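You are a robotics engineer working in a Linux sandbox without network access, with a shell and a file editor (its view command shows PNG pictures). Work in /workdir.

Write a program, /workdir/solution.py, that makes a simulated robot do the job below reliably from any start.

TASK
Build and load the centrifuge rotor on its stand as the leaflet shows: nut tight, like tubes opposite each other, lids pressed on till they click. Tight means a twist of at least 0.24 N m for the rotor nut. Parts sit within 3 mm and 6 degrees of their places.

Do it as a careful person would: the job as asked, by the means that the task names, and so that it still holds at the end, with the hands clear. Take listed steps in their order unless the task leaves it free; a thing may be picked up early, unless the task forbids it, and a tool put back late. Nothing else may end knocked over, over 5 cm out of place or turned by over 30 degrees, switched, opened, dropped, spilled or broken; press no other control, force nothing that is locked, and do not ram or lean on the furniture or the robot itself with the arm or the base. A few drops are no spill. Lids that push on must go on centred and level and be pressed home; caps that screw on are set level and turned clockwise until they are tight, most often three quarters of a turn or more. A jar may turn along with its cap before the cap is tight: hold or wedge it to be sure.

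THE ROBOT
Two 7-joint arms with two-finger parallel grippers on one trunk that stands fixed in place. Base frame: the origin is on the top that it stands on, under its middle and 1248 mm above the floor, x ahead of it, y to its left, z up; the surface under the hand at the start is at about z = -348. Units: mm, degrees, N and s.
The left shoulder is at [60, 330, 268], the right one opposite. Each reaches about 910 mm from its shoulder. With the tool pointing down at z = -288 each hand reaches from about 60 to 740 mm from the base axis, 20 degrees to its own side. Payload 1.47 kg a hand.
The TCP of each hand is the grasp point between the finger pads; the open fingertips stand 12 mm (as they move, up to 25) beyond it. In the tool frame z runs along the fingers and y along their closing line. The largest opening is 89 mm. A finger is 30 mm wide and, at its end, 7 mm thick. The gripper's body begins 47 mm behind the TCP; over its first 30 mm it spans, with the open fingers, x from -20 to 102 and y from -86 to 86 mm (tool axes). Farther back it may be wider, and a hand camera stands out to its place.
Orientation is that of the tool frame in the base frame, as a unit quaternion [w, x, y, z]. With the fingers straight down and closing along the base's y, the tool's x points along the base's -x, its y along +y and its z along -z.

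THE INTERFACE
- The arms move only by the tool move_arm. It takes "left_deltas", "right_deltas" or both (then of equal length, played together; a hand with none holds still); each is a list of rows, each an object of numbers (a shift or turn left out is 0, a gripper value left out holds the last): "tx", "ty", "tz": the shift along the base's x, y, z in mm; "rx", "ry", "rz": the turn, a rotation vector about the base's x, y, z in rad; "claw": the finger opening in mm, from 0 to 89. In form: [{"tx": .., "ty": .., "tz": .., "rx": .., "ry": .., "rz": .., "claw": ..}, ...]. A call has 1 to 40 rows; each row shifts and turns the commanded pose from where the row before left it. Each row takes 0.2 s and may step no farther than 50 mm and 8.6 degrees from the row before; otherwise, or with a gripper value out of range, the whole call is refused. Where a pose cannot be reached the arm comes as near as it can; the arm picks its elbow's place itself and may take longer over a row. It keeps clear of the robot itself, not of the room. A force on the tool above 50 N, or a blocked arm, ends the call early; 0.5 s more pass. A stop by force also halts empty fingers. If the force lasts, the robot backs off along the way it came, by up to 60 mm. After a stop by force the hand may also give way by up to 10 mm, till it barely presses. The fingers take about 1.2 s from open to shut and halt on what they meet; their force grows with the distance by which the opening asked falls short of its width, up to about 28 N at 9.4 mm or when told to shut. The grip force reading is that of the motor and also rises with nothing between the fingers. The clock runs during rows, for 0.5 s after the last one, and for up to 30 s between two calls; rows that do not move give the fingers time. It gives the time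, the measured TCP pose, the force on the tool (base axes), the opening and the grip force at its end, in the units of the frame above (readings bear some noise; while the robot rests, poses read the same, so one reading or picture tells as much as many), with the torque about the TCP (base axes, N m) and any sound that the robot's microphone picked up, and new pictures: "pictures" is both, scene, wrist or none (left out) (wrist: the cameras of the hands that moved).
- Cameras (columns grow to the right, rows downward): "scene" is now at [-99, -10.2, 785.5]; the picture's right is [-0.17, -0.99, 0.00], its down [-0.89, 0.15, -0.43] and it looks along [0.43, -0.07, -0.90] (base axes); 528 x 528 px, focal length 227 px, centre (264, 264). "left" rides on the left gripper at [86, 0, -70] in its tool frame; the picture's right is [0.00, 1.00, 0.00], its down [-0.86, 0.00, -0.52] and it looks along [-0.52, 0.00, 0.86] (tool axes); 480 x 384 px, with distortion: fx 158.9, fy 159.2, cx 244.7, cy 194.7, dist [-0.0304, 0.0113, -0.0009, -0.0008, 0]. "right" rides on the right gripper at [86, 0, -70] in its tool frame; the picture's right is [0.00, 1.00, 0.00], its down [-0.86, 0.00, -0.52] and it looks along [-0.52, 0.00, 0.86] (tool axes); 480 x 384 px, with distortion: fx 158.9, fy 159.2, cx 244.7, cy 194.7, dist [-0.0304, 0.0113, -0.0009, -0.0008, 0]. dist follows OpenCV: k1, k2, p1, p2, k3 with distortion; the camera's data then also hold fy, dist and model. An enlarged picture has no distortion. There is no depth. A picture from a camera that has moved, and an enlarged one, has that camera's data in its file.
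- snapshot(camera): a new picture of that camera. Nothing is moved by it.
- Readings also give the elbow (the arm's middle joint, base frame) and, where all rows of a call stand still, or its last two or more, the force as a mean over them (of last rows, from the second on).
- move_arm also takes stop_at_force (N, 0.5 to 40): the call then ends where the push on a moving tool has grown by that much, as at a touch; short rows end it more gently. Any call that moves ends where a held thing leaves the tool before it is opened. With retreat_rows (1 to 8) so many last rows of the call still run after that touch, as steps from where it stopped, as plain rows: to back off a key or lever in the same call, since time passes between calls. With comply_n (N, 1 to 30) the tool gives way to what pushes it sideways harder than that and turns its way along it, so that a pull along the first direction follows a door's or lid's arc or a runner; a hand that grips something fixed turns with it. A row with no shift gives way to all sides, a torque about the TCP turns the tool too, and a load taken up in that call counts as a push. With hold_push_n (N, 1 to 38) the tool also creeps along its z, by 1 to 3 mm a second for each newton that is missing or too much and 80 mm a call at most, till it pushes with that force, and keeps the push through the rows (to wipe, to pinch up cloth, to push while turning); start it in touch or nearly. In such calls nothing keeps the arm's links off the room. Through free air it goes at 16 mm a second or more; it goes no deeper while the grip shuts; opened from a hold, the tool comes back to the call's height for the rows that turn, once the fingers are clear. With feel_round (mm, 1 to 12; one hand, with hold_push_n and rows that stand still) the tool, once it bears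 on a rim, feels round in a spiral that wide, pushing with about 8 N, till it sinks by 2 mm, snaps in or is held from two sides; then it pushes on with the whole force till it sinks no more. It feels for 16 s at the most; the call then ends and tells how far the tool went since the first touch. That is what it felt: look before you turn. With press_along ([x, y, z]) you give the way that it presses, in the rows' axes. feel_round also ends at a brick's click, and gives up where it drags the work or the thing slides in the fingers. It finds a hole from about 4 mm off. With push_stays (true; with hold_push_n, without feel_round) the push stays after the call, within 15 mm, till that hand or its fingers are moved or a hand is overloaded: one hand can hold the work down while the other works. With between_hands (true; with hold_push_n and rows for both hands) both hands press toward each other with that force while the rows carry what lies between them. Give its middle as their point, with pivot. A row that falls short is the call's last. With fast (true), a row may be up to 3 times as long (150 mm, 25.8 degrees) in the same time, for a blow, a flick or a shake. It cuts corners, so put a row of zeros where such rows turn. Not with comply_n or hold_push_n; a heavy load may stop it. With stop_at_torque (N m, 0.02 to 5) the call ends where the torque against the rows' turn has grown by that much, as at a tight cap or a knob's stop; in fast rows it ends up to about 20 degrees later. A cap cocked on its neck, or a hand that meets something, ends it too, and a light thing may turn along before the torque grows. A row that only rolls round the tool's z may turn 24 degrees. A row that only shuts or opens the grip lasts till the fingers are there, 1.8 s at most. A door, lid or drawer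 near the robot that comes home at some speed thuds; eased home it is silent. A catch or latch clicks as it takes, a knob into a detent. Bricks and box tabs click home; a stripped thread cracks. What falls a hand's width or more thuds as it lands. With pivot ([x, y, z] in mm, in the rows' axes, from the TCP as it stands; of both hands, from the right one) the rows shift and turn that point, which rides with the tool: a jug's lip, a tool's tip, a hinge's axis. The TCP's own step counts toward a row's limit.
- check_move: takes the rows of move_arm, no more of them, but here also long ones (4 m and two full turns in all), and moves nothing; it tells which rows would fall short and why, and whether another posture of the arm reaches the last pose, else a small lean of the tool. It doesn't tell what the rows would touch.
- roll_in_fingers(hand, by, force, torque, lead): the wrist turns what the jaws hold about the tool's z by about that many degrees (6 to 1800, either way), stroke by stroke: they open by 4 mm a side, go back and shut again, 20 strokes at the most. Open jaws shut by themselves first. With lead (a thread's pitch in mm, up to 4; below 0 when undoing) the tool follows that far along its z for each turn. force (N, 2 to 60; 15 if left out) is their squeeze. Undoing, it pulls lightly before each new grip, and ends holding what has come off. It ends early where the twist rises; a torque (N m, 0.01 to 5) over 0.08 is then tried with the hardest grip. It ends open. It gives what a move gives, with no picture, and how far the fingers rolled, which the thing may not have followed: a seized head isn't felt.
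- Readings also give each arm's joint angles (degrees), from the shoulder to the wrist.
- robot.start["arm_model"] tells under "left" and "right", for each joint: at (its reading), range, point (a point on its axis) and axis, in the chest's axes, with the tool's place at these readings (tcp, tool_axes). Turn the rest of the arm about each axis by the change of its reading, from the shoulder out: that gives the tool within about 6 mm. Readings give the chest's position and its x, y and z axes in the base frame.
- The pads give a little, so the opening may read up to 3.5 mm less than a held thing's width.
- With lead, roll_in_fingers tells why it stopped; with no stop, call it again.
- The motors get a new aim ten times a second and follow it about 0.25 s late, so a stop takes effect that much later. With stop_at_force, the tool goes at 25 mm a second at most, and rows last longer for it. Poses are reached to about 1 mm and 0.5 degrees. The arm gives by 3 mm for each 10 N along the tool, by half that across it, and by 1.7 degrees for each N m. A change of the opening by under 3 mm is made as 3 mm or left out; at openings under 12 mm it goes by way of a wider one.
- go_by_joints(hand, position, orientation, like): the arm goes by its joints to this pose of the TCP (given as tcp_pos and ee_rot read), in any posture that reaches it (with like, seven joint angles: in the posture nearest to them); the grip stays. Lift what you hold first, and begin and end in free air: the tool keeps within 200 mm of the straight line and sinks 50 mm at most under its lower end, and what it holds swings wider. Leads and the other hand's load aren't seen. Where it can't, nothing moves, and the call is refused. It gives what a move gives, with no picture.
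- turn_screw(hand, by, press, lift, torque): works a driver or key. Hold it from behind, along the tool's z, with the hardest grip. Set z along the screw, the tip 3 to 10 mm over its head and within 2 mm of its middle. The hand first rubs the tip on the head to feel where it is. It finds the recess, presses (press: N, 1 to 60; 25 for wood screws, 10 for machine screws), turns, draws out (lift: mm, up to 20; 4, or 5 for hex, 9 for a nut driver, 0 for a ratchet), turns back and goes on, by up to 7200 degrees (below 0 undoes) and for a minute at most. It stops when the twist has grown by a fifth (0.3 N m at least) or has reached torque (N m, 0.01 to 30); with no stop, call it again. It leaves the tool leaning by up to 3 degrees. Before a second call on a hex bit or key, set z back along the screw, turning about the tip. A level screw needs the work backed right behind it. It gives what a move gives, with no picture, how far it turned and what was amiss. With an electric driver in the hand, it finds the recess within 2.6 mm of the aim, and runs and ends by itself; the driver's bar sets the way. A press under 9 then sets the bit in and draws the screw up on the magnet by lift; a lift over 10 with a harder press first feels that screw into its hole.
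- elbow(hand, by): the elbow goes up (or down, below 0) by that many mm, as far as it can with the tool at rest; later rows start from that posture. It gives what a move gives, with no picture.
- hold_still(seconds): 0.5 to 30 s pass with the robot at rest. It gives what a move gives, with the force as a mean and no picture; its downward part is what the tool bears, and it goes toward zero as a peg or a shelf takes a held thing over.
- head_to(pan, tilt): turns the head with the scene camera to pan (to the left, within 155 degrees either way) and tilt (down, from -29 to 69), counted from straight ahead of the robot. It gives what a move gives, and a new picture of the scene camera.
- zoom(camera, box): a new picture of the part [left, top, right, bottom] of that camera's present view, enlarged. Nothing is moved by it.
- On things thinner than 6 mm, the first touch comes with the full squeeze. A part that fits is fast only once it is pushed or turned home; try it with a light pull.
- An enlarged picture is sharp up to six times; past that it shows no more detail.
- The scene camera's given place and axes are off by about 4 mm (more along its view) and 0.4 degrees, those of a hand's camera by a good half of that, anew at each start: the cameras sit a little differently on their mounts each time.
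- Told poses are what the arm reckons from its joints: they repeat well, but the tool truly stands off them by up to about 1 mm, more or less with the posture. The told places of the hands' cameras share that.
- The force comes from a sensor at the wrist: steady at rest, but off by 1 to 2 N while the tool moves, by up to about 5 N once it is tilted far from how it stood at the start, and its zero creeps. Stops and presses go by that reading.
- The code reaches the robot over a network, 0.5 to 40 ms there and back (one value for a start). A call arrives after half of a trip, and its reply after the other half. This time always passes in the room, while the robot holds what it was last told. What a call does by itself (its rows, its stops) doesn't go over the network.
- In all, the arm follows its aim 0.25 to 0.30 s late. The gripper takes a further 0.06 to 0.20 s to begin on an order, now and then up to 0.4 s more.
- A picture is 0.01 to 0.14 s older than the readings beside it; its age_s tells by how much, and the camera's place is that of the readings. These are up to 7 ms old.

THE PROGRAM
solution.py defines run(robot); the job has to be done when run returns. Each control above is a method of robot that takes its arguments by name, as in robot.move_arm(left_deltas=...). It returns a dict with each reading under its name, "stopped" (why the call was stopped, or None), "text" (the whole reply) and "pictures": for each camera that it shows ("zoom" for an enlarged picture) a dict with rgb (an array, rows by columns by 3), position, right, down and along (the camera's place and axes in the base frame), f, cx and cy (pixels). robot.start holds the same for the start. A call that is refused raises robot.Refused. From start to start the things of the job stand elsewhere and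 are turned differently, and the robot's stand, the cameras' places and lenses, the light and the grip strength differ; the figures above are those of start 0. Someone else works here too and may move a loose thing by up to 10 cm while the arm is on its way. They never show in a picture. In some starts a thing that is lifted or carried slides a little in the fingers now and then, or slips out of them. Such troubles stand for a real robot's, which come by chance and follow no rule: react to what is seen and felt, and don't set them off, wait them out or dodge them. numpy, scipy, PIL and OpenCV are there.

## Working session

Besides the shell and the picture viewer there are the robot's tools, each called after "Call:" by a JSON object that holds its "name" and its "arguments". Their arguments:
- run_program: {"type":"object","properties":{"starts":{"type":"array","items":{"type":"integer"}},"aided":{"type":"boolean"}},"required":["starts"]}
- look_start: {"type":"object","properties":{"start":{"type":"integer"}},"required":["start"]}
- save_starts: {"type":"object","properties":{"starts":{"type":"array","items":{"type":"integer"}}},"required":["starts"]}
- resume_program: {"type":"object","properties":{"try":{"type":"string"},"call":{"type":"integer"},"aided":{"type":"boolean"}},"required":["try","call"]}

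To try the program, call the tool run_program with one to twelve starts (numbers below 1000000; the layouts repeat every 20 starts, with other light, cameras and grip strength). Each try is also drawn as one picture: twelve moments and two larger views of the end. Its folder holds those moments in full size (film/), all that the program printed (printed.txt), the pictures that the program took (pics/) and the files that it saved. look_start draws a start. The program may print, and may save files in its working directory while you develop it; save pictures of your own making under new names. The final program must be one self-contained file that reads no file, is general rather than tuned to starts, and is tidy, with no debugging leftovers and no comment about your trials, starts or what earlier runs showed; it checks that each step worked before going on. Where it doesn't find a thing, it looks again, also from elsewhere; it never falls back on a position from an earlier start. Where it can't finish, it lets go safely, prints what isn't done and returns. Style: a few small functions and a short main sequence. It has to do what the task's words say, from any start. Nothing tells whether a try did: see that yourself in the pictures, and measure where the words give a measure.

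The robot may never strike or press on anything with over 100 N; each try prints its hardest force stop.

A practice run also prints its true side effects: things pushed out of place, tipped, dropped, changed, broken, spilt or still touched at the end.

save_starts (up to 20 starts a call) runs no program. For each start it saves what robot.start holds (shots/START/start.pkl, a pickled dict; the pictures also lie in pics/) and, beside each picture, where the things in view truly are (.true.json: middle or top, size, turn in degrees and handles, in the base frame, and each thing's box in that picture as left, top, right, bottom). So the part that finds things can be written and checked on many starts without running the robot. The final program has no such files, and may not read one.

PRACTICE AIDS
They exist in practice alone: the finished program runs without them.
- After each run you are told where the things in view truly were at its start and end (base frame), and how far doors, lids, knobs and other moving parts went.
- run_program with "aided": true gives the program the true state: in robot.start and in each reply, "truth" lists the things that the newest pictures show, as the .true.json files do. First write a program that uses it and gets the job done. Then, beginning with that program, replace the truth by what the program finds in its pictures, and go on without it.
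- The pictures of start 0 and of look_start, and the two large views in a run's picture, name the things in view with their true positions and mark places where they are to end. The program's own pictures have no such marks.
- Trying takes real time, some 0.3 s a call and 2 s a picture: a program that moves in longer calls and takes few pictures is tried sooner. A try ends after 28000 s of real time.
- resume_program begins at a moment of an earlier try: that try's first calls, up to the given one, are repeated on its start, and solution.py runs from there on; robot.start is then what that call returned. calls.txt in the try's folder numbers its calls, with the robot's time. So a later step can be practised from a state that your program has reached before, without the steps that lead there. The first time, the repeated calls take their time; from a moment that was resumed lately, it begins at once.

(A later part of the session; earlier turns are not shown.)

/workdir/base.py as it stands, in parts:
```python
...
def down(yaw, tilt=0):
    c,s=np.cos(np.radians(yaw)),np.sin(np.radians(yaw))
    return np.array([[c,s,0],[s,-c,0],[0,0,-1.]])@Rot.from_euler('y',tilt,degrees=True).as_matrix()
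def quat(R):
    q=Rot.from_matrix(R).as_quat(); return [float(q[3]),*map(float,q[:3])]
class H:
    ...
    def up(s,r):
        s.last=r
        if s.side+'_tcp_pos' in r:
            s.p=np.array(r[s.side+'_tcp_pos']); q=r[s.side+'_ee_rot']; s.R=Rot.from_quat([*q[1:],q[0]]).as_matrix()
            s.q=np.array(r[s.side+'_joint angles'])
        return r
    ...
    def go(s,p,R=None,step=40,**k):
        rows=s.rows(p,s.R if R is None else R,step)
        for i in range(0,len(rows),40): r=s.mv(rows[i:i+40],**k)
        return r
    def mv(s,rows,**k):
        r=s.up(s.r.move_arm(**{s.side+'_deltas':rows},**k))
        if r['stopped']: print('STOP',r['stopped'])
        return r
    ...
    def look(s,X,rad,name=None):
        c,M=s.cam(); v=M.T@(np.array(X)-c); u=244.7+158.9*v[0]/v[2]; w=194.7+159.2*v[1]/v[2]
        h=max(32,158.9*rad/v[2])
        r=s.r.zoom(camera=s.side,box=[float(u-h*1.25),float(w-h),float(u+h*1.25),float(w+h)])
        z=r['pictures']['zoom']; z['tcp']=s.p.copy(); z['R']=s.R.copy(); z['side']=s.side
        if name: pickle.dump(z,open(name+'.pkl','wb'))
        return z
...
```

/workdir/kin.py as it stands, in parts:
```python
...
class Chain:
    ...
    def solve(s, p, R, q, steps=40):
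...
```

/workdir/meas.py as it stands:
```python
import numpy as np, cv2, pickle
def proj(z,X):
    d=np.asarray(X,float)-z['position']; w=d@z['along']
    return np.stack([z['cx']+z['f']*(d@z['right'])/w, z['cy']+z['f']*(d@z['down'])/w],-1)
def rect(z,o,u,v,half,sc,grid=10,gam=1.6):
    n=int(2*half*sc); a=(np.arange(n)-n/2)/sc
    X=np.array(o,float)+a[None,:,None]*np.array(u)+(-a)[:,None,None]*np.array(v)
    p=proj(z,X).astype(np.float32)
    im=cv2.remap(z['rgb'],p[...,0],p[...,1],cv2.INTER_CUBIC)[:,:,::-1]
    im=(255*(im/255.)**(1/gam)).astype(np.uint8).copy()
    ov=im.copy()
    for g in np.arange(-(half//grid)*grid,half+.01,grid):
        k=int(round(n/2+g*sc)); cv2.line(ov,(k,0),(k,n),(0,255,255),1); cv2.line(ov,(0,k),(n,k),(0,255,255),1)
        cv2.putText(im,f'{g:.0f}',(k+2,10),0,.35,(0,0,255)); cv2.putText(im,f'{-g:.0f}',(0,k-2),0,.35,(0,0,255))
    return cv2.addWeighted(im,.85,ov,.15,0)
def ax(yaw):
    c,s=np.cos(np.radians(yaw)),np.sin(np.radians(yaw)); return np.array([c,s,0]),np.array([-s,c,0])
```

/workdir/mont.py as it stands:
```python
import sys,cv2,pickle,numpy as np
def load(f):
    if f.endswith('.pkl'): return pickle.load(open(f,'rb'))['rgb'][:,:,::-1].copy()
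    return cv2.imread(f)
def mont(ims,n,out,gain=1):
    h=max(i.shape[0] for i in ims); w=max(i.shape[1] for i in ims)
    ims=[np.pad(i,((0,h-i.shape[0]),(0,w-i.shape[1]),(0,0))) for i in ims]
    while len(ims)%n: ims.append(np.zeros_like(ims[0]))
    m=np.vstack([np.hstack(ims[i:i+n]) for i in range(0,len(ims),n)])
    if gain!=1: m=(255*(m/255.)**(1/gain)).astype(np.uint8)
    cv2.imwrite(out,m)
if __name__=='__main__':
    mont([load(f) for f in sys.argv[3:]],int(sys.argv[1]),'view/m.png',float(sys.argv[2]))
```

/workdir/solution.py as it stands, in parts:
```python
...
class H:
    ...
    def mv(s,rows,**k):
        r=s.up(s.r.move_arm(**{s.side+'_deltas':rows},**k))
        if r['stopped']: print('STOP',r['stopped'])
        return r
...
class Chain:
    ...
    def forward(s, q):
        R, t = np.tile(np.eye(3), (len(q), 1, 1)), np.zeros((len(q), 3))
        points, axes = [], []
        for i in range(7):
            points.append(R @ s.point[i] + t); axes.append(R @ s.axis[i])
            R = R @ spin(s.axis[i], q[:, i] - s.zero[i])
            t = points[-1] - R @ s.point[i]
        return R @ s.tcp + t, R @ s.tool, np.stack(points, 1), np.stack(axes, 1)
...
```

```bash
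cd /workdir; python3 -c "
from meas import *; from mont import mont
L=lambda n:pickle.load(open(f'runs/007_start0/{n}.pkl','rb'))
Z=np.array([0,0,1.]); X=np.array([1.,0,0]); o=np.array([500,200,-50.])
ims=[rect(L('side'),o+[20,0,60],X,Z,100,2.5,20),rect(L('side_w'),o+[0,0,180],X,Z,200,1.25,40),L('leaf')['rgb'][::-1,::-1,::-1].copy()]
ims+=[rect(L(n),o+[0,0,60],X,Z,100,2.5,20) for n in ('front89','front45','front20')]
mont(ims,3,'view/a.png')
"
```

```text
(no output)
```

View /workdir/view/a.png

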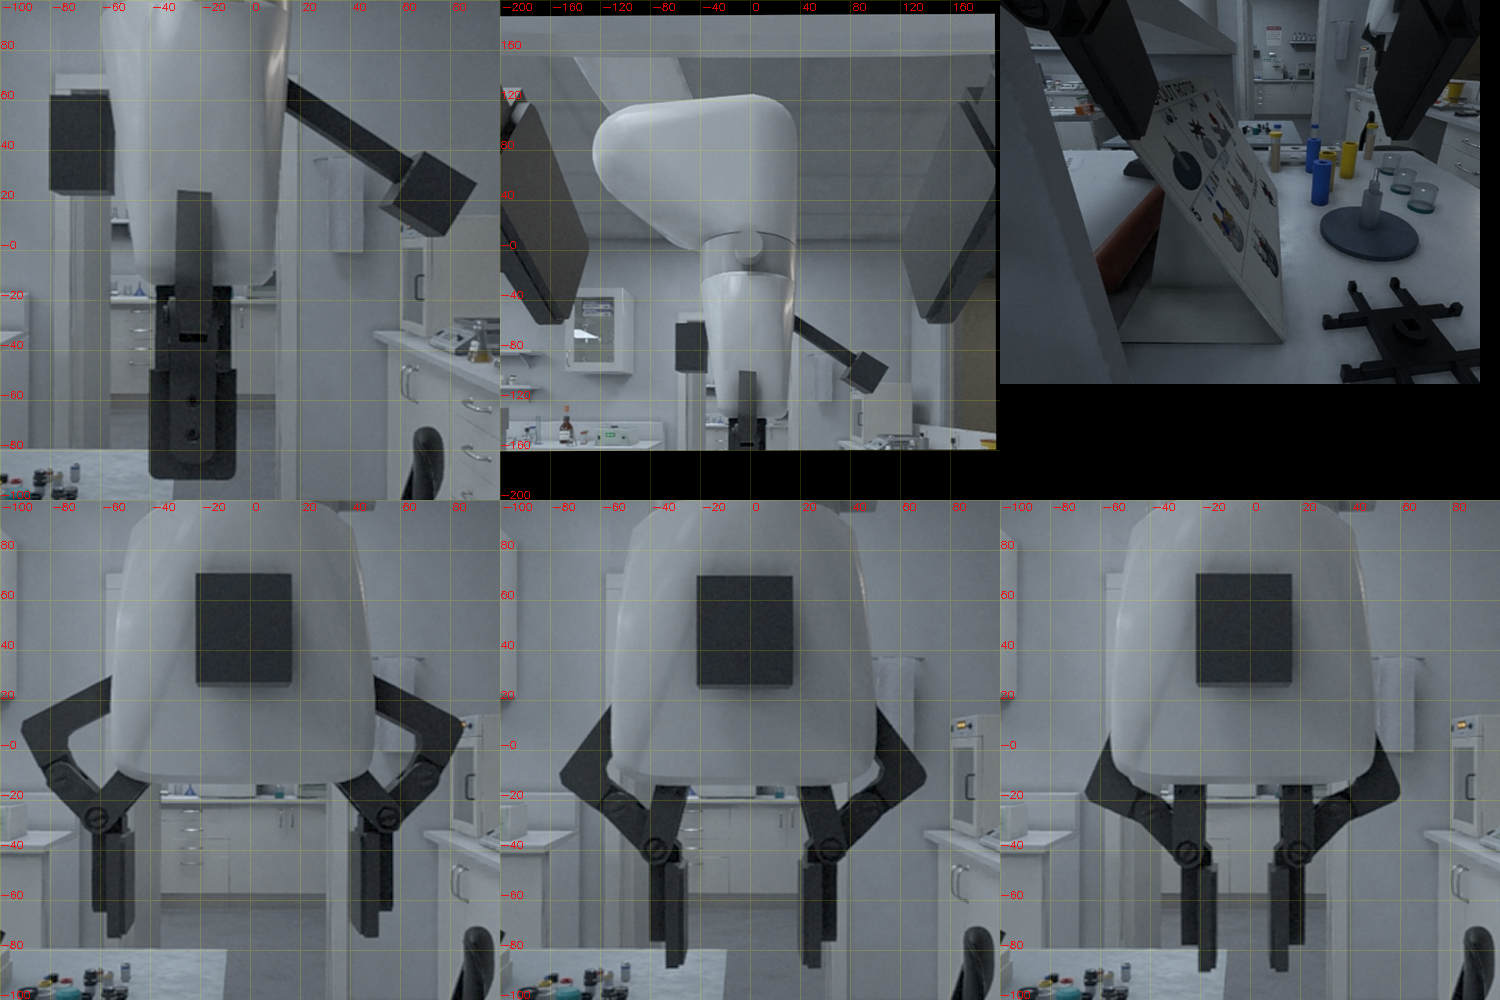

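```bash
cd /workdir
cat base.py kin.py > solution.py; cat >> solution.py <<'E'
T=-348
def tip(w): return 25-(57-np.sqrt(57**2-(w/2-7)**2))
def jgo(h,p,yaw):
    c=Chain(h.r.start,h.side); R=down(yaw); sg=1 if h.side=='left' else -1
    hd=np.degrees(np.arctan2(p[1]-330*sg,p[0]-60))
    q,ok=c.solve(np.array(p,float),R,np.radians([[-sg*hd,30,0,120,0,30,sg*(yaw-hd)]]))
    h.up(h.r.go_by_joints(hand=h.side,position=[float(x) for x in p],orientation=quat(R),like=[float(x) for x in np.degrees(q[0])]))
def st(h,tag):
    r=h.last; s=h.side
    extra=[l for l in r['text'].split('\n') if not l.startswith(('left','right','chest','head','time'))]
    print(tag,(h.p-[0,0,T]).round(1),'F',r[s+'_ft_force'],'Tq',r[s+'_torque'],'w',r[s+'_width'],r[s+'_finger_force'],extra)
def tr(h,name,near):
    r=h.r.snapshot(camera=h.side)
    c=[t for t in r['truth'] if name in t['name']]
    t=min(c,key=lambda t:np.hypot(*(np.array(t['centre'][:2])-near)))
    return t
def show(h,name,near):
    t=tr(h,name,near); print('  TRUE',t['name'],t['centre'],t['yaw'],t['tilt'],np.array(t['foot_top_z'])-T)
def pick(h,x,y,yaw,w,htip,tag):
    jgo(h,[x,y,T+290],yaw); h.mv([{'claw':min(89,w+16)}])
    h.go([x,y,T+170]); h.look([x,y,T+htip],110,tag+'_pre')
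    h.go([x,y,T+htip+tip(w)],stop_at_force=8); 
    h.mv([{'claw':0}]); st(h,tag+' grip')
    h.go([x,y,T+290]); st(h,tag+' lifted')
def place(h,x,y,yaw,htcp,tag,hover,f=10):
    jgo(h,[x,y,T+290],yaw); h.go([x,y,T+htcp+hover],down(yaw)); h.go([x,y,T+htcp+hover],down(yaw)); h.look([x,y,T+htcp+hover-70],70,tag+'_hov')
    h.go([x,y,T+htcp-8],step=5,stop_at_force=f); st(h,tag+f' down(exp {htcp:.1f})')
def release(h,w,tag):
    h.mv([{'claw':min(89,w+12)}]); st(h,tag+' open'); p=h.p.copy(); h.go([*p[:2],T+230]); h.look([*p[:2],T+130],70,tag+'_post'); h.go([*p[:2],T+290])
def run(robot):
    np.set_printoptions(suppress=True)
    R=H(robot,'right'); L=H(robot,'left'); S=np.array([415,-56.])
    jgo(L,[450,400,0],0)
    pick(R,387,-281,7,72,3,'yoke'); place(R,*S,-6,89+tip(72),'yoke',55); release(R,72,'yoke'); show(R,'yoke',S); show(R,'stand',S)
    pick(R,621,-382,0,34,4,'nut'); place(R,*S,0,118+tip(34),'nut',30,6)
    for i in range(3):
        r=R.up(robot.roll_in_fingers(hand='right',by=720,torque=0.35,lead=1.5)); st(R,'roll'); show(R,'nut',S); show(R,'stand',S)
    release(R,40,'nut')
    for k,(x,y,yw) in enumerate([(588,-275,78),(459,-458,3),(340,-445,60),(241,-471,16)]):
        a=[-6,84,174,264][k]; P=S+71*np.array([np.cos(np.radians(a)),np.sin(np.radians(a))])
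        pick(R,x,y,yw,48,74.5,f'b{k}'); place(R,*P,[-6,84,-6,84][k],30+74.5+tip(48),f'b{k}',90); release(R,48,f'b{k}'); show(R,'rotor bucket',P)
    jgo(R,[450,-400,0],0)
E
```

```text
(no output)
```

Call:
{"name": "run_program", "arguments": {"starts": [0], "aided": true}}

```text
start 0: the program ran to its end; ended at 325 s after 113 calls; force stops 0; side effects: none; picture: runs/008_start0/film.png
truly, at the start (base frame, mm): rotor stand middle [415.0, -56.0, -284.0], turned 84.0 degrees; rotor yoke middle [387.0, -281.0, -334.0], turned 97.0 degrees; rotor bucket middle [459.0, -458.0, -304.0], turned -177.0 degrees; wide bore adapter middle [453.0, 238.0, -300.0], turned -165.0 degrees; wide culture tube middle [256.0, 280.0, -290.0], turned -38.0 degrees; rotor bucket middle [340.0, -445.0, -304.0], turned 60.0 degrees; slim bore adapter middle [351.0, 75.0, -300.0], turned 170.0 degrees; slim culture tube middle [376.0, 355.0, -283.0], turned 90.0 degrees; rotor bucket middle [588.0, -275.0, -304.0], turned 78.0 degrees; wide bore adapter middle [376.0, 146.0, -300.0], turned -7.0 degrees; wide culture tube middle [567.0, 405.0, -290.0], turned 161.0 degrees; rotor bucket middle [241.0, -471.0, -304.0], turned -164.0 degrees; slim bore adapter middle [364.0, 282.0, -300.0], turned -20.0 degrees; slim culture tube middle [264.0, 355.0, -283.0], turned 90.0 degrees; rotor nut middle [621.0, -382.0, -338.0], turned -141.0 degrees; bucket lid middle [566.0, 48.0, -321.0], turned -149.0 degrees
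truly, at the end (base frame, mm): rotor stand middle [415.0, -56.0, -284.0], turned 84.0 degrees; rotor yoke middle [415.0, -56.0, -250.0], turned 84.0 degrees; rotor bucket middle [422.0, 15.0, -274.0], turned -96.0 degrees; wide bore adapter middle [453.0, 238.0, -300.0], turned -165.0 degrees; wide culture tube middle [256.0, 280.0, -290.0], turned -38.0 degrees; rotor bucket middle [343.0, -49.0, -274.0], turned -6.0 degrees; slim bore adapter middle [351.0, 75.0, -300.0], turned 170.0 degrees; slim culture tube middle [376.0, 355.0, -283.0], turned 90.0 degrees; rotor bucket middle [486.0, -63.0, -274.0], turned -6.0 degrees; wide bore adapter middle [376.0, 146.0, -300.0], turned -7.0 degrees; wide culture tube middle [567.0, 405.0, -290.0], turned 161.0 degrees; rotor bucket middle [241.0, -471.0, -304.0], turned -164.0 degrees; slim bore adapter middle [364.0, 282.0, -300.0], turned -20.0 degrees; slim culture tube middle [264.0, 355.0, -283.0], turned 90.0 degrees; rotor nut middle [415.0, -56.0, -226.0], turned -137.0 degrees; bucket lid middle [566.0, 48.0, -321.0], turned -149.0 degrees
 60.4 0.0 []
  TRUE rotor bucket [486.0, -64.0, -274.0] -6.0 0 [ 30. 118.]
b1 grip [ 458.6 -458.    97.3] F [-0.1, 0.1, 0.0] Tq [-0.04, 0.0, 0.0] w 46.7 27.9 []
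b1 lifted [ 458.9 -457.9  290. ] F [0.4, -0.2, -1.4] Tq [0.02, 0.04, -0.01] w 46.7 27.3 []
STOP stopped in row 20 (right hand): the force on the tool changed by as much as was asked; the commanded pose now lies on the row's line, as far along as the tool got
b1 down(exp 126.9) [422.9  14.7 127.4] F [0.7, 0.8, 0.8] Tq [0.04, 0.1, 0.04] w 46.7 27.9 ["stopped in row 20 (right hand): the force on the tool changed by as much as was asked; the commanded pose now lies on the row's line, as far along as the tool got"]
b1 open [421.6  13.8 126.4] F [0.3, -0.2, -0.1] Tq [0.03, 0.05, -0.01] w 60.4 0.0 []
  TRUE rotor bucket [423.0, 15.0, -274.0] -96.0 0 [ 30. 118.]
b2 grip [ 339.5 -444.8   98.1] F [0.4, -0.1, -0.2] Tq [0.01, 0.04, 0.0] w 46.7 27.5 []
b2 lifted [ 339.8 -444.6  290.2] F [0.8, -0.2, -1.7] Tq [0.02, 0.1, 0.0] w 46.7 27.7 []
STOP stopped in row 20 (right hand): the force on the tool changed by as much as was asked; the commanded pose now lies on the row's line, as far along as the tool got
b2 down(exp 126.9) [344.5 -48.9 127.7] F [0.5, -0.1, -1.4] Tq [0.01, 0.07, 0.0] w 46.7 27.7 ["stopped in row 20 (right hand): the force on the tool changed by as much as was asked; the commanded pose now lies on the row's line, as far along as the tool got"]
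b2 open [344.5 -48.9 127.7] F [0.4, -0.1, -0.1] Tq [0.0, 0.06, 0.0] w 60.4 0.2 []
  TRUE rotor bucket [344.0, -49.0, -274.0] -6.0 0 [ 30. 118.]
STOP stopped in row 2 (right hand): the arm was blocked (forearm on something outside); the commanded pose is now the measured one
b3 grip [ 242.6 -473.7  136. ] F [0.6, -0.1, -0.1] Tq [0.01, 0.1, -0.01] w 0.0 22.4 ['the right forearm leant on something, up to 24 N', 'hardest press of base, trunk or arm so far: 49 N', 'stops so far: 1']
b3 lifted [ 241.1 -468.6  289.2] F [0.6, 0.1, 0.0] Tq [-0.02, 0.09, -0.01] w 0.0 21.6 ['the right forearm leant on something, up to 17 N', 'hardest press of base, trunk or arm so far: 49 N', 'stops so far: 1']
b3 down(exp 126.9) [ 407.7 -126.7  119.2] F [0.7, -0.1, -0.3] Tq [0.01, 0.1, 0.0] w 0.0 22.3 ['hardest press of base, trunk or arm so far: 49 N', 'stops so far: 1']
b3 open [ 408.2 -126.   120.6] F [0.7, 0.2, 2.2] Tq [0.03, 0.05, 0.01] w 60.0 0.1 ['hardest press of base, trunk or arm so far: 49 N', 'stops so far: 1']
  TRUE rotor bucket [343.0, -49.0, -274.0] -6.0 0 [ 30. 118.]
```

```bash
cd /workdir; cat runs/008_start0/printed.txt | cut -c1-420
```

```text
yoke grip [ 386.7 -282.2   19.7] F [-0.1, 0.3, 0.0] Tq [-0.04, 0.0, 0.01] w 72.0 26.5 []
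yoke lifted [ 387.7 -279.   290.3] F [0.0, 0.2, -3.6] Tq [-0.03, -0.01, 0.0] w 72.0 27.3 []
STOP stopped in row 13 (right hand): the force on the tool changed by as much as was asked; the commanded pose now lies on the row's line, as far along as the tool got
yoke down(exp 106.1) [413.7 -55.7 103.7] F [-2.8, 0.0, -1.4] Tq [-0.04, 0.06, 0.02] w 72.0 27.8 ["stopped in row 13 (right hand): the force on the tool changed by as much as was asked; the commanded pose now lies on the row's line, as far along as the tool got"]
yoke open [415.2 -55.7 103.5] F [-0.2, 0.2, 0.2] Tq [-0.02, -0.03, -0.01] w 83.6 0.0 []
  TRUE rotor yoke [415.0, -56.0, -250.0] 84.0 0 [ 84. 112.]
  TRUE rotor stand [415.0, -56.0, -284.0] 84.0 0 [  0. 128.]
nut grip [ 621.1 -381.7   28.7] F [-0.4, 0.2, 0.0] Tq [-0.02, -0.05, 0.0] w 33.6 28.0 []
nut lifted [ 621.2 -381.8  290.3] F [-0.1, 0.2, -0.1] Tq [-0.02, -0.03, 0.0] w 33.6 27.7 []
STOP stopped in row 7 (right hand): the force on the tool changed by as much as was asked; the commanded pose now lies on the row's line, as far along as the tool got
nut down(exp 142.1) [414.9 -56.1 147.9] F [-0.5, -0.2, 0.8] Tq [-0.02, -0.04, 0.0] w 33.6 27.2 ["stopped in row 7 (right hand): the force on the tool changed by as much as was asked; the commanded pose now lies on the row's line, as far along as the tool got"]
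roll [414.9 -55.9 145.9] F [-0.2, 0.3, 0.0] Tq [-0.05, -0.04, 0.0] w 50.4 0.1 ['fingers rolled: 720.0', 'strokes: 6']
  TRUE rotor nut [415.0, -56.0, -221.0] -139.0 0 [117. 137.]
  TRUE rotor stand [415.0, -56.0, -284.0] 84.0 0 [  0. 128.]
roll [415.9 -55.7 143.7] F [0.2, 0.5, 0.0] Tq [-0.09, 0.02, 0.0] w 50.0 0.0 ['fingers rolled: 720.0', 'strokes: 6']
  TRUE rotor nut [415.0, -56.0, -223.0] -138.0 0 [115. 135.]
  TRUE rotor stand [415.0, -56.0, -284.0] 84.0 0 [  0. 128.]
roll [415.3 -55.8 141.2] F [0.3, 0.2, -0.4] Tq [-0.03, 0.03, -0.01] w 50.0 0.0 ['fingers rolled: 720.0', 'strokes: 6']
  TRUE rotor nut [415.0, -56.0, -226.0] -137.0 0 [112. 132.]
  TRUE rotor stand [415.0, -56.0, -284.0] 84.0 0 [  0. 128.]
nut open [415.3 -55.8 141.2] F [0.4, 0.2, -0.4] Tq [-0.03, 0.06, -0.02] w 53.2 0.1 []
b0 grip [ 588.4 -274.9   96.9] F [0.7, 0.0, 0.1] Tq [-0.01, 0.1, -0.01] w 46.7 28.0 []
b0 lifted [ 586.9 -275.   290.1] F [0.2, 0.1, -1.5] Tq [-0.04, 0.03, -0.01] w 46.7 27.4 []
STOP stopped in row 20 (right hand): the force on the tool changed by as much as was asked; the commanded pose now lies on the row's line, as far along as the tool got
b0 down(exp 126.9) [485.9 -63.8 126.6] F [0.8, 0.0, -1.7] Tq [-0.02, 0.02, 0.01] w 46.7 27.1 ["stopped in row 20 (right hand): the force on the tool changed by as much as was asked; the commanded pose now lies on the row's line, as far along as the tool got"]
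b0 open [486.  -63.8 126.7] F [0.4, 0.1, -0.1] Tq [-0.01, 0.05, 0.0] w 60.4 0.0 []
  TRUE rotor bucket [486.0, -64.0, -274.0] -6.0 0 [ 30. 118.]
b1 grip [ 458.6 -458.    97.3] F [-0.1, 0.1, 0.0] Tq [-0.04, 0.0, 0.0] w 46.7 27.9 []
b1 lifted [ 458.9 -457.9  290. ] F [0.4, -0.2, -1.4] Tq [0.02, 0.04, -0.01] w 46.7 27.3 []
STOP stopped in row 20 (right hand): the force on the tool changed by as much as was asked; the commanded pose now lies on the row's line, as far along as the tool got
b1 down(exp 126.9) [422.9  14.7 127.4] F [0.7, 0.8, 0.8] Tq [0.04, 0.1, 0.04] w 46.7 27.9 ["stopped in row 20 (right hand): the force on the tool changed by as much as was asked; the commanded pose now lies on the row's line, as far along as the tool got"]
b1 open [421.6  13.8 126.4] F [0.3, -0.2, -0.1] Tq [0.03, 0.05, -0.01] w 60.4 0.0 []
  TRUE rotor bucket [423.0, 15.0, -274.0] -96.0 0 [ 30. 118.]
b2 grip [ 339.5 -444.8   98.1] F [0.4, -0.1, -0.2] Tq [0.01, 0.04, 0.0] w 46.7 27.5 []
b2 lifted [ 339.8 -444.6  290.2] F [0.8, -0.2, -1.7] Tq [0.02, 0.1, 0.0] w 46.7 27.7 []
STOP stopped in row 20 (right hand): the force on the tool changed by as much as was asked; the commanded pose now lies on the row's line, as far along as the tool got
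b2 down(exp 126.9) [344.5 -48.9 127.7] F [0.5, -0.1, -1.4] Tq [0.01, 0.07, 0.0] w 46.7 27.7 ["stopped in row 20 (right hand): the force on the tool changed by as much as was asked; the commanded pose now lies on the row's line, as far along as the tool got"]
b2 open [344.5 -48.9 127.7] F [0.4, -0.1, -0.1] Tq [0.0, 0.06, 0.0] w 60.4 0.2 []
  TRUE rotor bucket [344.0, -49.0, -274.0] -6.0 0 [ 30. 118.]
STOP stopped in row 2 (right hand): the arm was blocked (forearm on something outside); the commanded pose is now the measured one
b3 grip [ 242.6 -473.7  136. ] F [0.6, -0.1, -0.1] Tq [0.01, 0.1, -0.01] w 0.0 22.4 ['the right forearm leant on something, up to 24 N', 'hardest press of base, trunk or arm so far: 49 N', 'stops so far: 1']
b3 lifted [ 241.1 -468.6  289.2] F [0.6, 0.1, 0.0] Tq [-0.02, 0.09, -0.01] w 0.0 21.6 ['the right forearm leant on something, up to 17 N', 'hardest press of base, trunk or arm so far: 49 N', 'stops so far: 1']
b3 down(exp 126.9) [ 407.7 -126.7  119.2] F [0.7, -0.1, -0.3] Tq [0.01, 0.1, 0.0] w 0.0 22.3 ['hardest press of base, trunk or arm so far: 49 N', 'stops so far: 1']
b3 open [ 408.2 -126.   120.6] F [0.7, 0.2, 2.2] Tq [0.03, 0.05, 0.01] w 60.0 0.1 ['hardest press of base, trunk or arm so far: 49 N', 'stops so far: 1']
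  TRUE rotor bucket [343.0, -49.0, -274.0] -6.0 0 [ 30. 118.]
```

```bash
cd /workdir
python3 - <<'E'
s=open('solution.py').read()
s=s[:s.index('def run(robot)')]
s=s.replace("def jgo(h,p,yaw):","def jgo(h,p,yaw,flip=0):").replace("[[-sg*hd,30,0,120,0,30,sg*(yaw-hd)]]","[[-sg*hd,30,0,120,0,30,sg*(yaw-hd)] if not flip else [-sg*hd,30,0,140,150,-10,sg*(yaw-hd)-150]]")
s=s.replace("    jgo(h,[x,y,T+290],yaw); h.mv","    jgo(h,[x,y,T+290],yaw,x<300); h.mv").replace("if r['stopped']: print('STOP',r['stopped'])","pass").replace("r[s+'_finger_force'],extra)","r[s+'_finger_force'],[e[:90] for e in extra if not e.startswith(('hardest','stops'))])")
s+='''def run(robot):
    np.set_printoptions(suppress=True)
    R=H(robot,'right'); L=H(robot,'left'); S=np.array([415,-56.])
    pos=lambda a:S+71.5*np.array([np.cos(np.radians(a)),np.sin(np.radians(a))])
    jgo(R,[*S,T+290],39); R.mv([{'claw':50}]); R.go([*S,T+141],stop_at_force=5)
    for i in range(2):
        r=R.up(robot.roll_in_fingers(hand='right',by=720,torque=0.35,lead=1.25)); st(R,'roll'); print([l for l in r['text'].split('\\n') if not l.startswith(('left','right','chest','head','time'))]); show(R,'nut',S); show(R,'stand',S)
    R.mv([{'claw':0}]); R.mv([{'rz':-0.03}]*20,stop_at_torque=0.3); st(R,'twist'); show(R,'nut',S); show(R,'stand',S)
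    release(R,40,'nut')
    P=pos(264); pick(R,241,-471,-74,48,74.5,'b3'); place(R,*P,-6,30+74.5+tip(48),'b3',90); release(R,48,'b3'); show(R,'rotor bucket',P)
    jgo(R,[450,-400,0],0)
    for k,(x,y,yw,a,nm) in enumerate([(351,75,60,84,'slim bore'),(376,146,0,-6,'wide bore'),(364,282,90,264,'slim bore'),(453,238,0,174,'wide bore')]):
        P=pos(a); pick(L,x,y,yw,40,88,f'a{k}'); place(L,*P,[84,-6,84,-6][k],34+88+tip(40),f'a{k}',105); release(L,40,f'a{k}'); show(L,nm,P)
    for k,(x,y,yw,a,nm,w,top) in enumerate([(376,355,0,84,'slim cul',22,124),(567,405,0,-6,'wide cul',34,115),(256,280,-80,174,'wide cul',34,115),(264,355,-60,264,'slim cul',22,124)]):
        P=pos(a); pick(L,x,y,yw,w,top-14,f't{k}'); place(L,*P,0,140+tip(w),f't{k}',115); release(L,w,f't{k}'); show(L,nm,P)
    jgo(L,[560,200,0],0); print([(t['name'],t['centre']) for t in robot.snapshot(camera='left')['truth']])
    P=pos(84); pick(L,566,48,0,50,28,'l0'); place(L,*P,0,118+28+tip(50),'l0',60,6); show(L,'lid',P)
    L.mv([{}]*10,hold_push_n=20); st(L,'push20'); show(L,'lid',P)
    L.mv([{}]*10,hold_push_n=35); st(L,'push35'); show(L,'lid',P)
    release(L,50,'l0'); show(L,'lid',P)
'''
open('solution.py','w').write(s)
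E
```

```text
(no output)
```

Call:
{"name": "resume_program", "arguments": {"try": "runs/008_start0", "call": 113, "aided": true}}

```text
start 0: the program crashed; ended at 380 s after 25 calls; force stops 0; side effects: sr bucket3 is still touched; picture: runs/009_start0/film.png
truly, at the start (base frame, mm): rotor stand middle [415.0, -56.0, -284.0], turned 84.0 degrees; rotor yoke middle [387.0, -281.0, -334.0], turned 97.0 degrees; rotor bucket middle [459.0, -458.0, -304.0], turned -177.0 degrees; wide bore adapter middle [453.0, 238.0, -300.0], turned -165.0 degrees; wide culture tube middle [256.0, 280.0, -290.0], turned -38.0 degrees; rotor bucket middle [340.0, -445.0, -304.0], turned 60.0 degrees; slim bore adapter middle [351.0, 75.0, -300.0], turned 170.0 degrees; slim culture tube middle [376.0, 355.0, -283.0], turned 90.0 degrees; rotor bucket middle [588.0, -275.0, -304.0], turned 78.0 degrees; wide bore adapter middle [376.0, 146.0, -300.0], turned -7.0 degrees; wide culture tube middle [567.0, 405.0, -290.0], turned 161.0 degrees; rotor bucket middle [241.0, -471.0, -304.0], turned -164.0 degrees; slim bore adapter middle [364.0, 282.0, -300.0], turned -20.0 degrees; slim culture tube middle [264.0, 355.0, -283.0], turned 90.0 degrees; rotor nut middle [621.0, -382.0, -338.0], turned -141.0 degrees; bucket lid middle [566.0, 48.0, -321.0], turned -149.0 degrees
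truly, at the end (base frame, mm): rotor stand middle [415.0, -56.0, -284.0], turned 84.0 degrees; rotor yoke middle [415.0, -56.0, -250.0], turned 84.0 degrees; rotor bucket middle [422.0, 15.0, -274.0], turned -96.0 degrees; wide bore adapter middle [453.0, 238.0, -300.0], turned -165.0 degrees; wide culture tube middle [256.0, 280.0, -290.0], turned -38.0 degrees; rotor bucket middle [343.0, -49.0, -274.0], turned -6.0 degrees; slim bore adapter middle [351.0, 75.0, -300.0], turned 170.0 degrees; slim culture tube middle [376.0, 355.0, -283.0], turned 90.0 degrees; rotor bucket middle [486.0, -63.0, -274.0], turned -6.0 degrees; wide bore adapter middle [376.0, 146.0, -300.0], turned -7.0 degrees; wide culture tube middle [567.0, 405.0, -290.0], turned 161.0 degrees; rotor bucket middle [242.0, -471.0, -111.0], turned -164.0 degrees; slim bore adapter middle [364.0, 282.0, -300.0], turned -20.0 degrees; slim culture tube middle [264.0, 355.0, -283.0], turned 90.0 degrees; rotor nut middle [415.0, -56.0, -226.0], turned -151.0 degrees; bucket lid middle [566.0, 48.0, -321.0], turned -149.0 degrees
okes: 2', 'stopped: the twist at the wrist rose to the torque asked for']
  TRUE rotor nut [415.0, -56.0, -226.0] -150.0 0 [112. 132.]
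  TRUE rotor stand [415.0, -56.0, -284.0] 84.0 0 [  0. 128.]
roll [414.7 -56.  141. ] F [0.6, 0.0, -0.2] Tq [-0.01, 0.08, -0.01] w 49.2 0.2 ['fingers rolled: 1.0', 'strokes: 2', 'stopped: the twist at the wrist rose to the torque asked for']
['hardest press of base, trunk or arm so far: 49 N', 'stops so far: 1', 'fingers rolled: 1.0', 'strokes: 2', 'stopped: the twist at the wrist rose to the torque asked for']
  TRUE rotor nut [415.0, -56.0, -226.0] -150.0 0 [112. 132.]
  TRUE rotor stand [415.0, -56.0, -284.0] 84.0 0 [  0. 128.]
twist [414.7 -56.  141. ] F [1.4, -0.8, -0.2] Tq [0.34, 0.3, -0.35] w 32.9 27.9 ['stopped in row 3 (right hand): the torque grew by the amount asked; the commanded pose is ']
  TRUE rotor nut [415.0, -56.0, -226.0] -151.0 0 [112. 132.]
  TRUE rotor stand [415.0, -56.0, -284.0] 84.0 0 [  0. 128.]
nut open [414.7 -56.  140.9] F [0.7, -0.1, 0.0] Tq [0.02, 0.11, -0.01] w 52.1 0.1 []
b3 grip [ 240.2 -471.2   97. ] F [0.8, 0.1, 0.8] Tq [-0.04, 0.15, 0.01] w 48.1 27.0 []
b3 lifted [ 241.8 -470.1  289.8] F [0.6, -0.2, -1.6] Tq [0.03, 0.11, 0.0] w 48.1 27.1 []
Traceback (most recent call last):
  File "solution.py", line 110, in run
    P=pos(264); pick(R,241,-471,-74,48,74.5,'b3'); place(R,*P,-6,30+74.5+tip(48),'b3',90); release(R,48,'b3'); show(R,'rotor bucket',P)
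                                                   ~~~~~^^^^^^^^^^^^^^^^^^^^^^^^^^^^^^^^^
  File "solution.py", line 97, in place
    jgo(h,[x,y,T+290],yaw); h.go([x,y,T+htcp+hover],down(yaw)); h.go([x,y,T+htcp+hover],down(yaw)); h.look([x,y,T+htcp+hover-70],70,tag+'_hov')
    ~~~^^^^^^^^^^^^^^^^^^^
  File "solution.py", line 78, in jgo
    h.up(h.r.go_by_joints(hand=h.side,position=[float(x) for x in p],orientation=quat(R),like=[float(x) for x in np.degrees(q[0])]))
         ~~~~~~~~~~~~~~~~^^^^^^^^^^^^^^^^^^^^^^^^^^^^^^^^^^^^^^^^^^^^^^^^^^^^^^^^^^^^^^^^^^^^^^^^^^^^^^^^^^^^^^^^^^^^^^^^^^^^^^^^^^
Refused: it found no way there; nothing moved
```

```bash
cd /workdir; cat runs/009*/printed.txt | head -62| cut -c1-330
```

```text
roll [414.8 -55.9 141.2] F [0.5, -0.1, -0.2] Tq [0.02, 0.08, 0.0] w 51.1 0.1 ['fingers rolled: 10.0', 'strokes: 2', 'stopped: the twist at the wrist rose to the torque asked for']
['hardest press of base, trunk or arm so far: 49 N', 'stops so far: 1', 'fingers rolled: 10.0', 'strokes: 2', 'stopped: the twist at the wrist rose to the torque asked for']
  TRUE rotor nut [415.0, -56.0, -226.0] -150.0 0 [112. 132.]
  TRUE rotor stand [415.0, -56.0, -284.0] 84.0 0 [  0. 128.]
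roll [414.7 -56.  141. ] F [0.6, 0.0, -0.2] Tq [-0.01, 0.08, -0.01] w 49.2 0.2 ['fingers rolled: 1.0', 'strokes: 2', 'stopped: the twist at the wrist rose to the torque asked for']
['hardest press of base, trunk or arm so far: 49 N', 'stops so far: 1', 'fingers rolled: 1.0', 'strokes: 2', 'stopped: the twist at the wrist rose to the torque asked for']
  TRUE rotor nut [415.0, -56.0, -226.0] -150.0 0 [112. 132.]
  TRUE rotor stand [415.0, -56.0, -284.0] 84.0 0 [  0. 128.]
twist [414.7 -56.  141. ] F [1.4, -0.8, -0.2] Tq [0.34, 0.3, -0.35] w 32.9 27.9 ['stopped in row 3 (right hand): the torque grew by the amount asked; the commanded pose is ']
  TRUE rotor nut [415.0, -56.0, -226.0] -151.0 0 [112. 132.]
  TRUE rotor stand [415.0, -56.0, -284.0] 84.0 0 [  0. 128.]
nut open [414.7 -56.  140.9] F [0.7, -0.1, 0.0] Tq [0.02, 0.11, -0.01] w 52.1 0.1 []
b3 grip [ 240.2 -471.2   97. ] F [0.8, 0.1, 0.8] Tq [-0.04, 0.15, 0.01] w 48.1 27.0 []
b3 lifted [ 241.8 -470.1  289.8] F [0.6, -0.2, -1.6] Tq [0.03, 0.11, 0.0] w 48.1 27.1 []
Traceback (most recent call last):
  File "solution.py", line 110, in run
    P=pos(264); pick(R,241,-471,-74,48,74.5,'b3'); place(R,*P,-6,30+74.5+tip(48),'b3',90); release(R,48,'b3'); show(R,'rotor bucket',P)
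                                                   ~~~~~^^^^^^^^^^^^^^^^^^^^^^^^^^^^^^^^^
  File "solution.py", line 97, in place
    jgo(h,[x,y,T+290],yaw); h.go([x,y,T+htcp+hover],down(yaw)); h.go([x,y,T+htcp+hover],down(yaw)); h.look([x,y,T+htcp+hover-70],70,tag+'_hov')
    ~~~^^^^^^^^^^^^^^^^^^^
  File "solution.py", line 78, in jgo
    h.up(h.r.go_by_joints(hand=h.side,position=[float(x) for x in p],orientation=quat(R),like=[float(x) for x in np.degrees(q[0])]))
         ~~~~~~~~~~~~~~~~^^^^^^^^^^^^^^^^^^^^^^^^^^^^^^^^^^^^^^^^^^^^^^^^^^^^^^^^^^^^^^^^^^^^^^^^^^^^^^^^^^^^^^^^^^^^^^^^^^^^^^^^^^
Refused: it found no way there; nothing moved
```

```bash
cd /workdir
python3 - <<'E'
s=open('solution.py').read()
a=s.index("    h.up(h.r.go_by_joints"); b=s.index("def st(")
s=s[:a]+'''    q0=np.radians(h.q); p0=h.p.copy(); n=int(np.ceil(np.abs(q[0]-q0)[:6].max()/0.6))
    for k in range(1,n+1):
        qk=(q0+(q[0]-q0)*k/n)[None]; pk=p0+(np.array(p)-p0)*k/n
        Rk=c.forward(qk)[1][0]; Rk=down(np.degrees(np.arctan2(Rk[1,0],Rk[0,0]))) if k<n else R
        qk,ok=c.solve(pk,Rk,qk)
        h.up(h.r.go_by_joints(hand=h.side,position=[float(x) for x in pk],orientation=quat(Rk),like=[float(x) for x in np.degrees(qk[0])]))
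        if n>2: print('leg',ok,np.degrees(qk[0]).round(),h.q,h.last['time'])
'''+s[b:]
a=s.index("    jgo(R,[*S,T+290],39)"); b=s.index("place(R,*P,-6")
s=s[:a]+"    P=pos(264); "+s[b:]
open('solution.py','w').write(s)
E
```

```text
(no output)
```

Call:
{"name": "resume_program", "arguments": {"try": "runs/009_start0", "call": 137, "aided": true}}

```text
start 0: the program ran to its end; ended at 652 s after 197 calls; force stops 0; side effects: none; picture: runs/010_start0/film.png
truly, at the start (base frame, mm): rotor stand middle [415.0, -56.0, -284.0], turned 84.0 degrees; rotor yoke middle [387.0, -281.0, -334.0], turned 97.0 degrees; rotor bucket middle [459.0, -458.0, -304.0], turned -177.0 degrees; wide bore adapter middle [453.0, 238.0, -300.0], turned -165.0 degrees; wide culture tube middle [256.0, 280.0, -290.0], turned -38.0 degrees; rotor bucket middle [340.0, -445.0, -304.0], turned 60.0 degrees; slim bore adapter middle [351.0, 75.0, -300.0], turned 170.0 degrees; slim culture tube middle [376.0, 355.0, -283.0], turned 90.0 degrees; rotor bucket middle [588.0, -275.0, -304.0], turned 78.0 degrees; wide bore adapter middle [376.0, 146.0, -300.0], turned -7.0 degrees; wide culture tube middle [567.0, 405.0, -290.0], turned 161.0 degrees; rotor bucket middle [241.0, -471.0, -304.0], turned -164.0 degrees; slim bore adapter middle [364.0, 282.0, -300.0], turned -20.0 degrees; slim culture tube middle [264.0, 355.0, -283.0], turned 90.0 degrees; rotor nut middle [621.0, -382.0, -338.0], turned -141.0 degrees; bucket lid middle [566.0, 48.0, -321.0], turned -149.0 degrees
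truly, at the end (base frame, mm): rotor stand middle [415.0, -56.0, -284.0], turned 84.0 degrees; rotor yoke middle [415.0, -56.0, -250.0], turned 84.0 degrees; rotor bucket middle [422.0, 15.0, -274.0], turned -96.0 degrees; wide bore adapter middle [344.0, -48.0, -266.0], turned -173.0 degrees; wide culture tube middle [344.0, -48.0, -251.0], turned 41.0 degrees; rotor bucket middle [344.0, -49.0, -274.0], turned -6.0 degrees; slim bore adapter middle [422.0, 14.0, -266.0], turned -167.0 degrees; slim culture tube middle [422.0, 14.0, -250.0], turned 91.0 degrees; rotor bucket middle [487.0, -64.0, -274.0], turned -6.0 degrees; wide bore adapter middle [486.0, -63.0, -266.0], turned -14.0 degrees; wide culture tube middle [486.0, -63.0, -252.0], turned 161.0 degrees; rotor bucket middle [407.0, -128.0, -274.0], turned -96.0 degrees; slim bore adapter middle [407.0, -127.0, -266.0], turned -25.0 degrees; slim culture tube middle [407.0, -127.0, -249.0], turned 150.0 degrees; rotor nut middle [415.0, -56.0, -226.0], turned -151.0 degrees; bucket lid middle [422.0, 15.0, -209.0], turned -149.0 degrees
[ True] [  -1.   19.   11.  159.  122.   -4. -172.] [   2.9   18.4    8.9  160.4  115.3   -3.  -163.6] 597.2
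t3 grip [263.7 354.9 134.9] F [-0.6, 0.4, 0.2] Tq [-0.06, -0.04, 0.0] w 21.3 28.1 []
t3 lifted [263.3 354.8 290.6] F [-0.2, 0.3, -0.3] Tq [-0.03, 0.01, 0.0] w 21.3 27.7 []
leg [ True] [ 68.  22. -24. 157.  69.   9. -67.] [ 64.8  21.1 -21.6 157.   67.8   8.4 -66.8] 606.4
leg [ True] [ 67.  30. -18. 136.  31.  17.  -3.] [ 65.1  30.1 -16.2 135.9  29.8  17.2  -2.6] 608.4
leg [ True] [ 53.  46.   0. 101.   0.  33.  53.] [ 53.   46.   -0.2 100.9   0.   33.2  52.8] 610.2
t3 down(exp 164.9) [ 408.4 -127.7  169. ] F [0.1, -0.3, 0.5] Tq [-0.04, -0.03, 0.0] w 21.3 27.6 ['stopped in row 25 (left hand): the force on the tool changed by as much as was asked; the ']
t3 open [ 407.4 -127.6  169. ] F [-0.4, 0.2, 0.0] Tq [-0.02, -0.01, -0.01] w 34.0 0.0 []
  TRUE slim culture tube [407.0, -127.0, -249.0] 151.0 0 [ 39. 158.]
[('rotor stand', [415.0, -56.0, -284.0]), ('rotor yoke', [415.0, -56.0, -250.0]), ('rotor bucket', [422.0, 16.0, -274.0]), ('wide bore adapter', [344.0, -48.0, -266.0]), ('wide culture tube', [344.0, -48.0, -251.0]), ('rotor bucket', [344.0, -49.0, -274.0]), ('slim bore adapter', [422.0, 16.0, -266.0]), ('slim culture tube', [421.0, 16.0, -250.0]), ('rotor bucket', [487.0, -64.0, -274.0]), ('wide bore adapter', [486.0, -63.0, -266.0]), ('wide culture tube', [486.0, -63.0, -252.0]), ('rotor bucket', [407.0, -128.0, -274.0]), ('slim bore adapter', [407.0, -127.0, -266.0]), ('slim culture tube', [407.0, -127.0, -249.0]), ('rotor nut', [415.0, -56.0, -226.0]), ('bucket lid', [566.0, 48.0, -321.0])]
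l0 grip [565.   47.9  50.1] F [-0.2, 0.2, 0.3] Tq [-0.01, 0.01, 0.01] w 50.7 26.6 []
l0 lifted [567.2  48.3 289.9] F [-0.1, 0.0, -0.1] Tq [0.01, 0.03, -0.01] w 50.7 27.3 []
l0 down(exp 168.1) [422.   15.4 165.1] F [-0.2, 0.1, -0.4] Tq [-0.01, 0.01, 0.0] w 50.7 27.0 ['stopped in row 14 (left hand): the force on the tool changed by as much as was asked; the ']
  TRUE bucket lid [422.0, 15.0, -206.0] -149.0 0 [115. 168.]
push20 [422.3  13.8 161.5] F [-6.2, 5.7, 19.5] Tq [0.24, 0.09, -0.05] w 50.7 26.9 ['heard: snap']
  TRUE bucket lid [423.0, 14.0, -210.0] -149.0 1 [111. 166.]
push35 [426.1  14.7 143.3] F [-6.8, 9.8, 35.2] Tq [0.37, 0.21, 0.0] w 50.7 27.1 []
  TRUE bucket lid [423.0, 14.0, -210.0] -149.0 1 [111. 165.]
l0 open [425.   14.8 143.4] F [-0.1, 0.2, 0.2] Tq [-0.02, 0.01, 0.0] w 61.9 0.2 []
  TRUE bucket lid [422.0, 15.0, -209.0] -149.0 0 [112. 165.]
```

```bash
cd /workdir; tail -3 runs/009*/calls.txt; cat runs/010*/printed.txt | grep -v -e lifted -e leg -e ' open' | head -40| cut -c1-130
```

```text
135 376.3 s move_arm
136 378.1 s move_arm
137 380.5 s move_arm
b3 down(exp 126.9) [ 407.1 -127.9  127. ] F [0.6, 0.1, 0.1] Tq [-0.01, 0.04, 0.0] w 48.1 27.3 ['stopped in row 20 (right hand): th
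  TRUE rotor bucket [407.0, -128.0, -274.0] -96.0 0 [ 30. 118.]
a0 grip [351.3  75.  112. ] F [-0.1, 0.4, 0.5] Tq [-0.07, 0.02, 0.0] w 39.1 26.9 []
a0 down(exp 145.5) [422.2  15.6 145.5] F [-0.4, 0.1, 0.4] Tq [-0.04, 0.04, 0.0] w 39.1 27.2 ['stopped in row 23 (left hand): the f
  TRUE slim bore adapter [421.0, 16.0, -266.0] -167.0 0 [ 34. 130.]
a1 grip [376.3 145.5 111.4] F [0.0, 0.2, 0.1] Tq [-0.02, 0.03, 0.0] w 39.5 27.4 []
a1 down(exp 145.5) [487.2 -63.8 145.4] F [0.1, 0.3, 0.6] Tq [-0.01, -0.01, -0.01] w 39.5 26.9 ['stopped in row 23 (left hand): the
  TRUE wide bore adapter [485.0, -64.0, -266.0] -14.0 0 [ 34. 130.]
a2 grip [363.5 282.3 111. ] F [-0.4, 0.2, 0.6] Tq [-0.03, 0.0, -0.01] w 39.1 27.1 []
a2 down(exp 145.5) [ 407.7 -128.6  144.8] F [-0.4, 0.0, 0.9] Tq [0.02, 0.03, 0.0] w 39.1 26.8 ['stopped in row 23 (left hand): the
  TRUE slim bore adapter [407.0, -128.0, -266.0] -25.0 0 [ 34. 130.]
a3 grip [452.8 238.1 112. ] F [-0.2, 0.2, 0.7] Tq [-0.01, 0.03, 0.0] w 38.4 27.1 []
a3 down(exp 145.5) [343.6 -49.1 145.9] F [-0.9, 0.4, 0.6] Tq [-0.01, 0.04, -0.02] w 38.4 27.8 ['stopped in row 23 (left hand): the
  TRUE wide bore adapter [344.0, -49.0, -266.0] -171.0 0 [ 34. 130.]
t0 grip [376.2 354.9 135. ] F [0.0, 0.3, 0.6] Tq [-0.08, 0.04, -0.01] w 21.7 28.1 []
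t0 down(exp 164.9) [422.6  15.6 168.8] F [-0.2, 0.6, 1.0] Tq [-0.04, 0.04, 0.0] w 21.7 27.9 ['stopped in row 25 (left hand): the f
  TRUE slim culture tube [421.0, 16.0, -250.0] 91.0 0 [ 39. 158.]
t1 grip [566.7 404.5 124.3] F [-0.5, 0.3, 0.4] Tq [-0.03, -0.02, 0.0] w 33.2 28.0 []
t1 down(exp 164.1) [486.9 -64.1 163.4] F [-0.3, 0.6, 0.8] Tq [-0.04, -0.01, 0.0] w 33.2 27.8 ['stopped in row 25 (left hand): the 
  TRUE wide culture tube [486.0, -63.0, -252.0] 161.0 0 [ 39. 154.]
t2 grip [255.8 279.9 125. ] F [-0.3, 0.1, 0.6] Tq [-0.03, 0.0, 0.0] w 33.6 27.8 []
t2 down(exp 164.1) [344.4 -49.2 164. ] F [-0.6, 0.5, 1.3] Tq [-0.01, -0.02, -0.01] w 33.6 27.8 ['stopped in row 25 (left hand): th
  TRUE wide culture tube [344.0, -48.0, -251.0] 41.0 0 [ 39. 154.]
t3 grip [263.7 354.9 134.9] F [-0.6, 0.4, 0.2] Tq [-0.06, -0.04, 0.0] w 21.3 28.1 []
t3 down(exp 164.9) [ 408.4 -127.7  169. ] F [0.1, -0.3, 0.5] Tq [-0.04, -0.03, 0.0] w 21.3 27.6 ['stopped in row 25 (left hand): t
  TRUE slim culture tube [407.0, -127.0, -249.0] 151.0 0 [ 39. 158.]
[('rotor stand', [415.0, -56.0, -284.0]), ('rotor yoke', [415.0, -56.0, -250.0]), ('rotor bucket', [422.0, 16.0, -274.0]), ('wide 
l0 grip [565.   47.9  50.1] F [-0.2, 0.2, 0.3] Tq [-0.01, 0.01, 0.01] w 50.7 26.6 []
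l0 down(exp 168.1) [422.   15.4 165.1] F [-0.2, 0.1, -0.4] Tq [-0.01, 0.01, 0.0] w 50.7 27.0 ['stopped in row 14 (left hand): the 
  TRUE bucket lid [422.0, 15.0, -206.0] -149.0 0 [115. 168.]
push20 [422.3  13.8 161.5] F [-6.2, 5.7, 19.5] Tq [0.24, 0.09, -0.05] w 50.7 26.9 ['heard: snap']
  TRUE bucket lid [423.0, 14.0, -210.0] -149.0 1 [111. 166.]
push35 [426.1  14.7 143.3] F [-6.8, 9.8, 35.2] Tq [0.37, 0.21, 0.0] w 50.7 27.1 []
  TRUE bucket lid [423.0, 14.0, -210.0] -149.0 1 [111. 165.]
  TRUE bucket lid [422.0, 15.0, -209.0] -149.0 0 [112. 165.]
```

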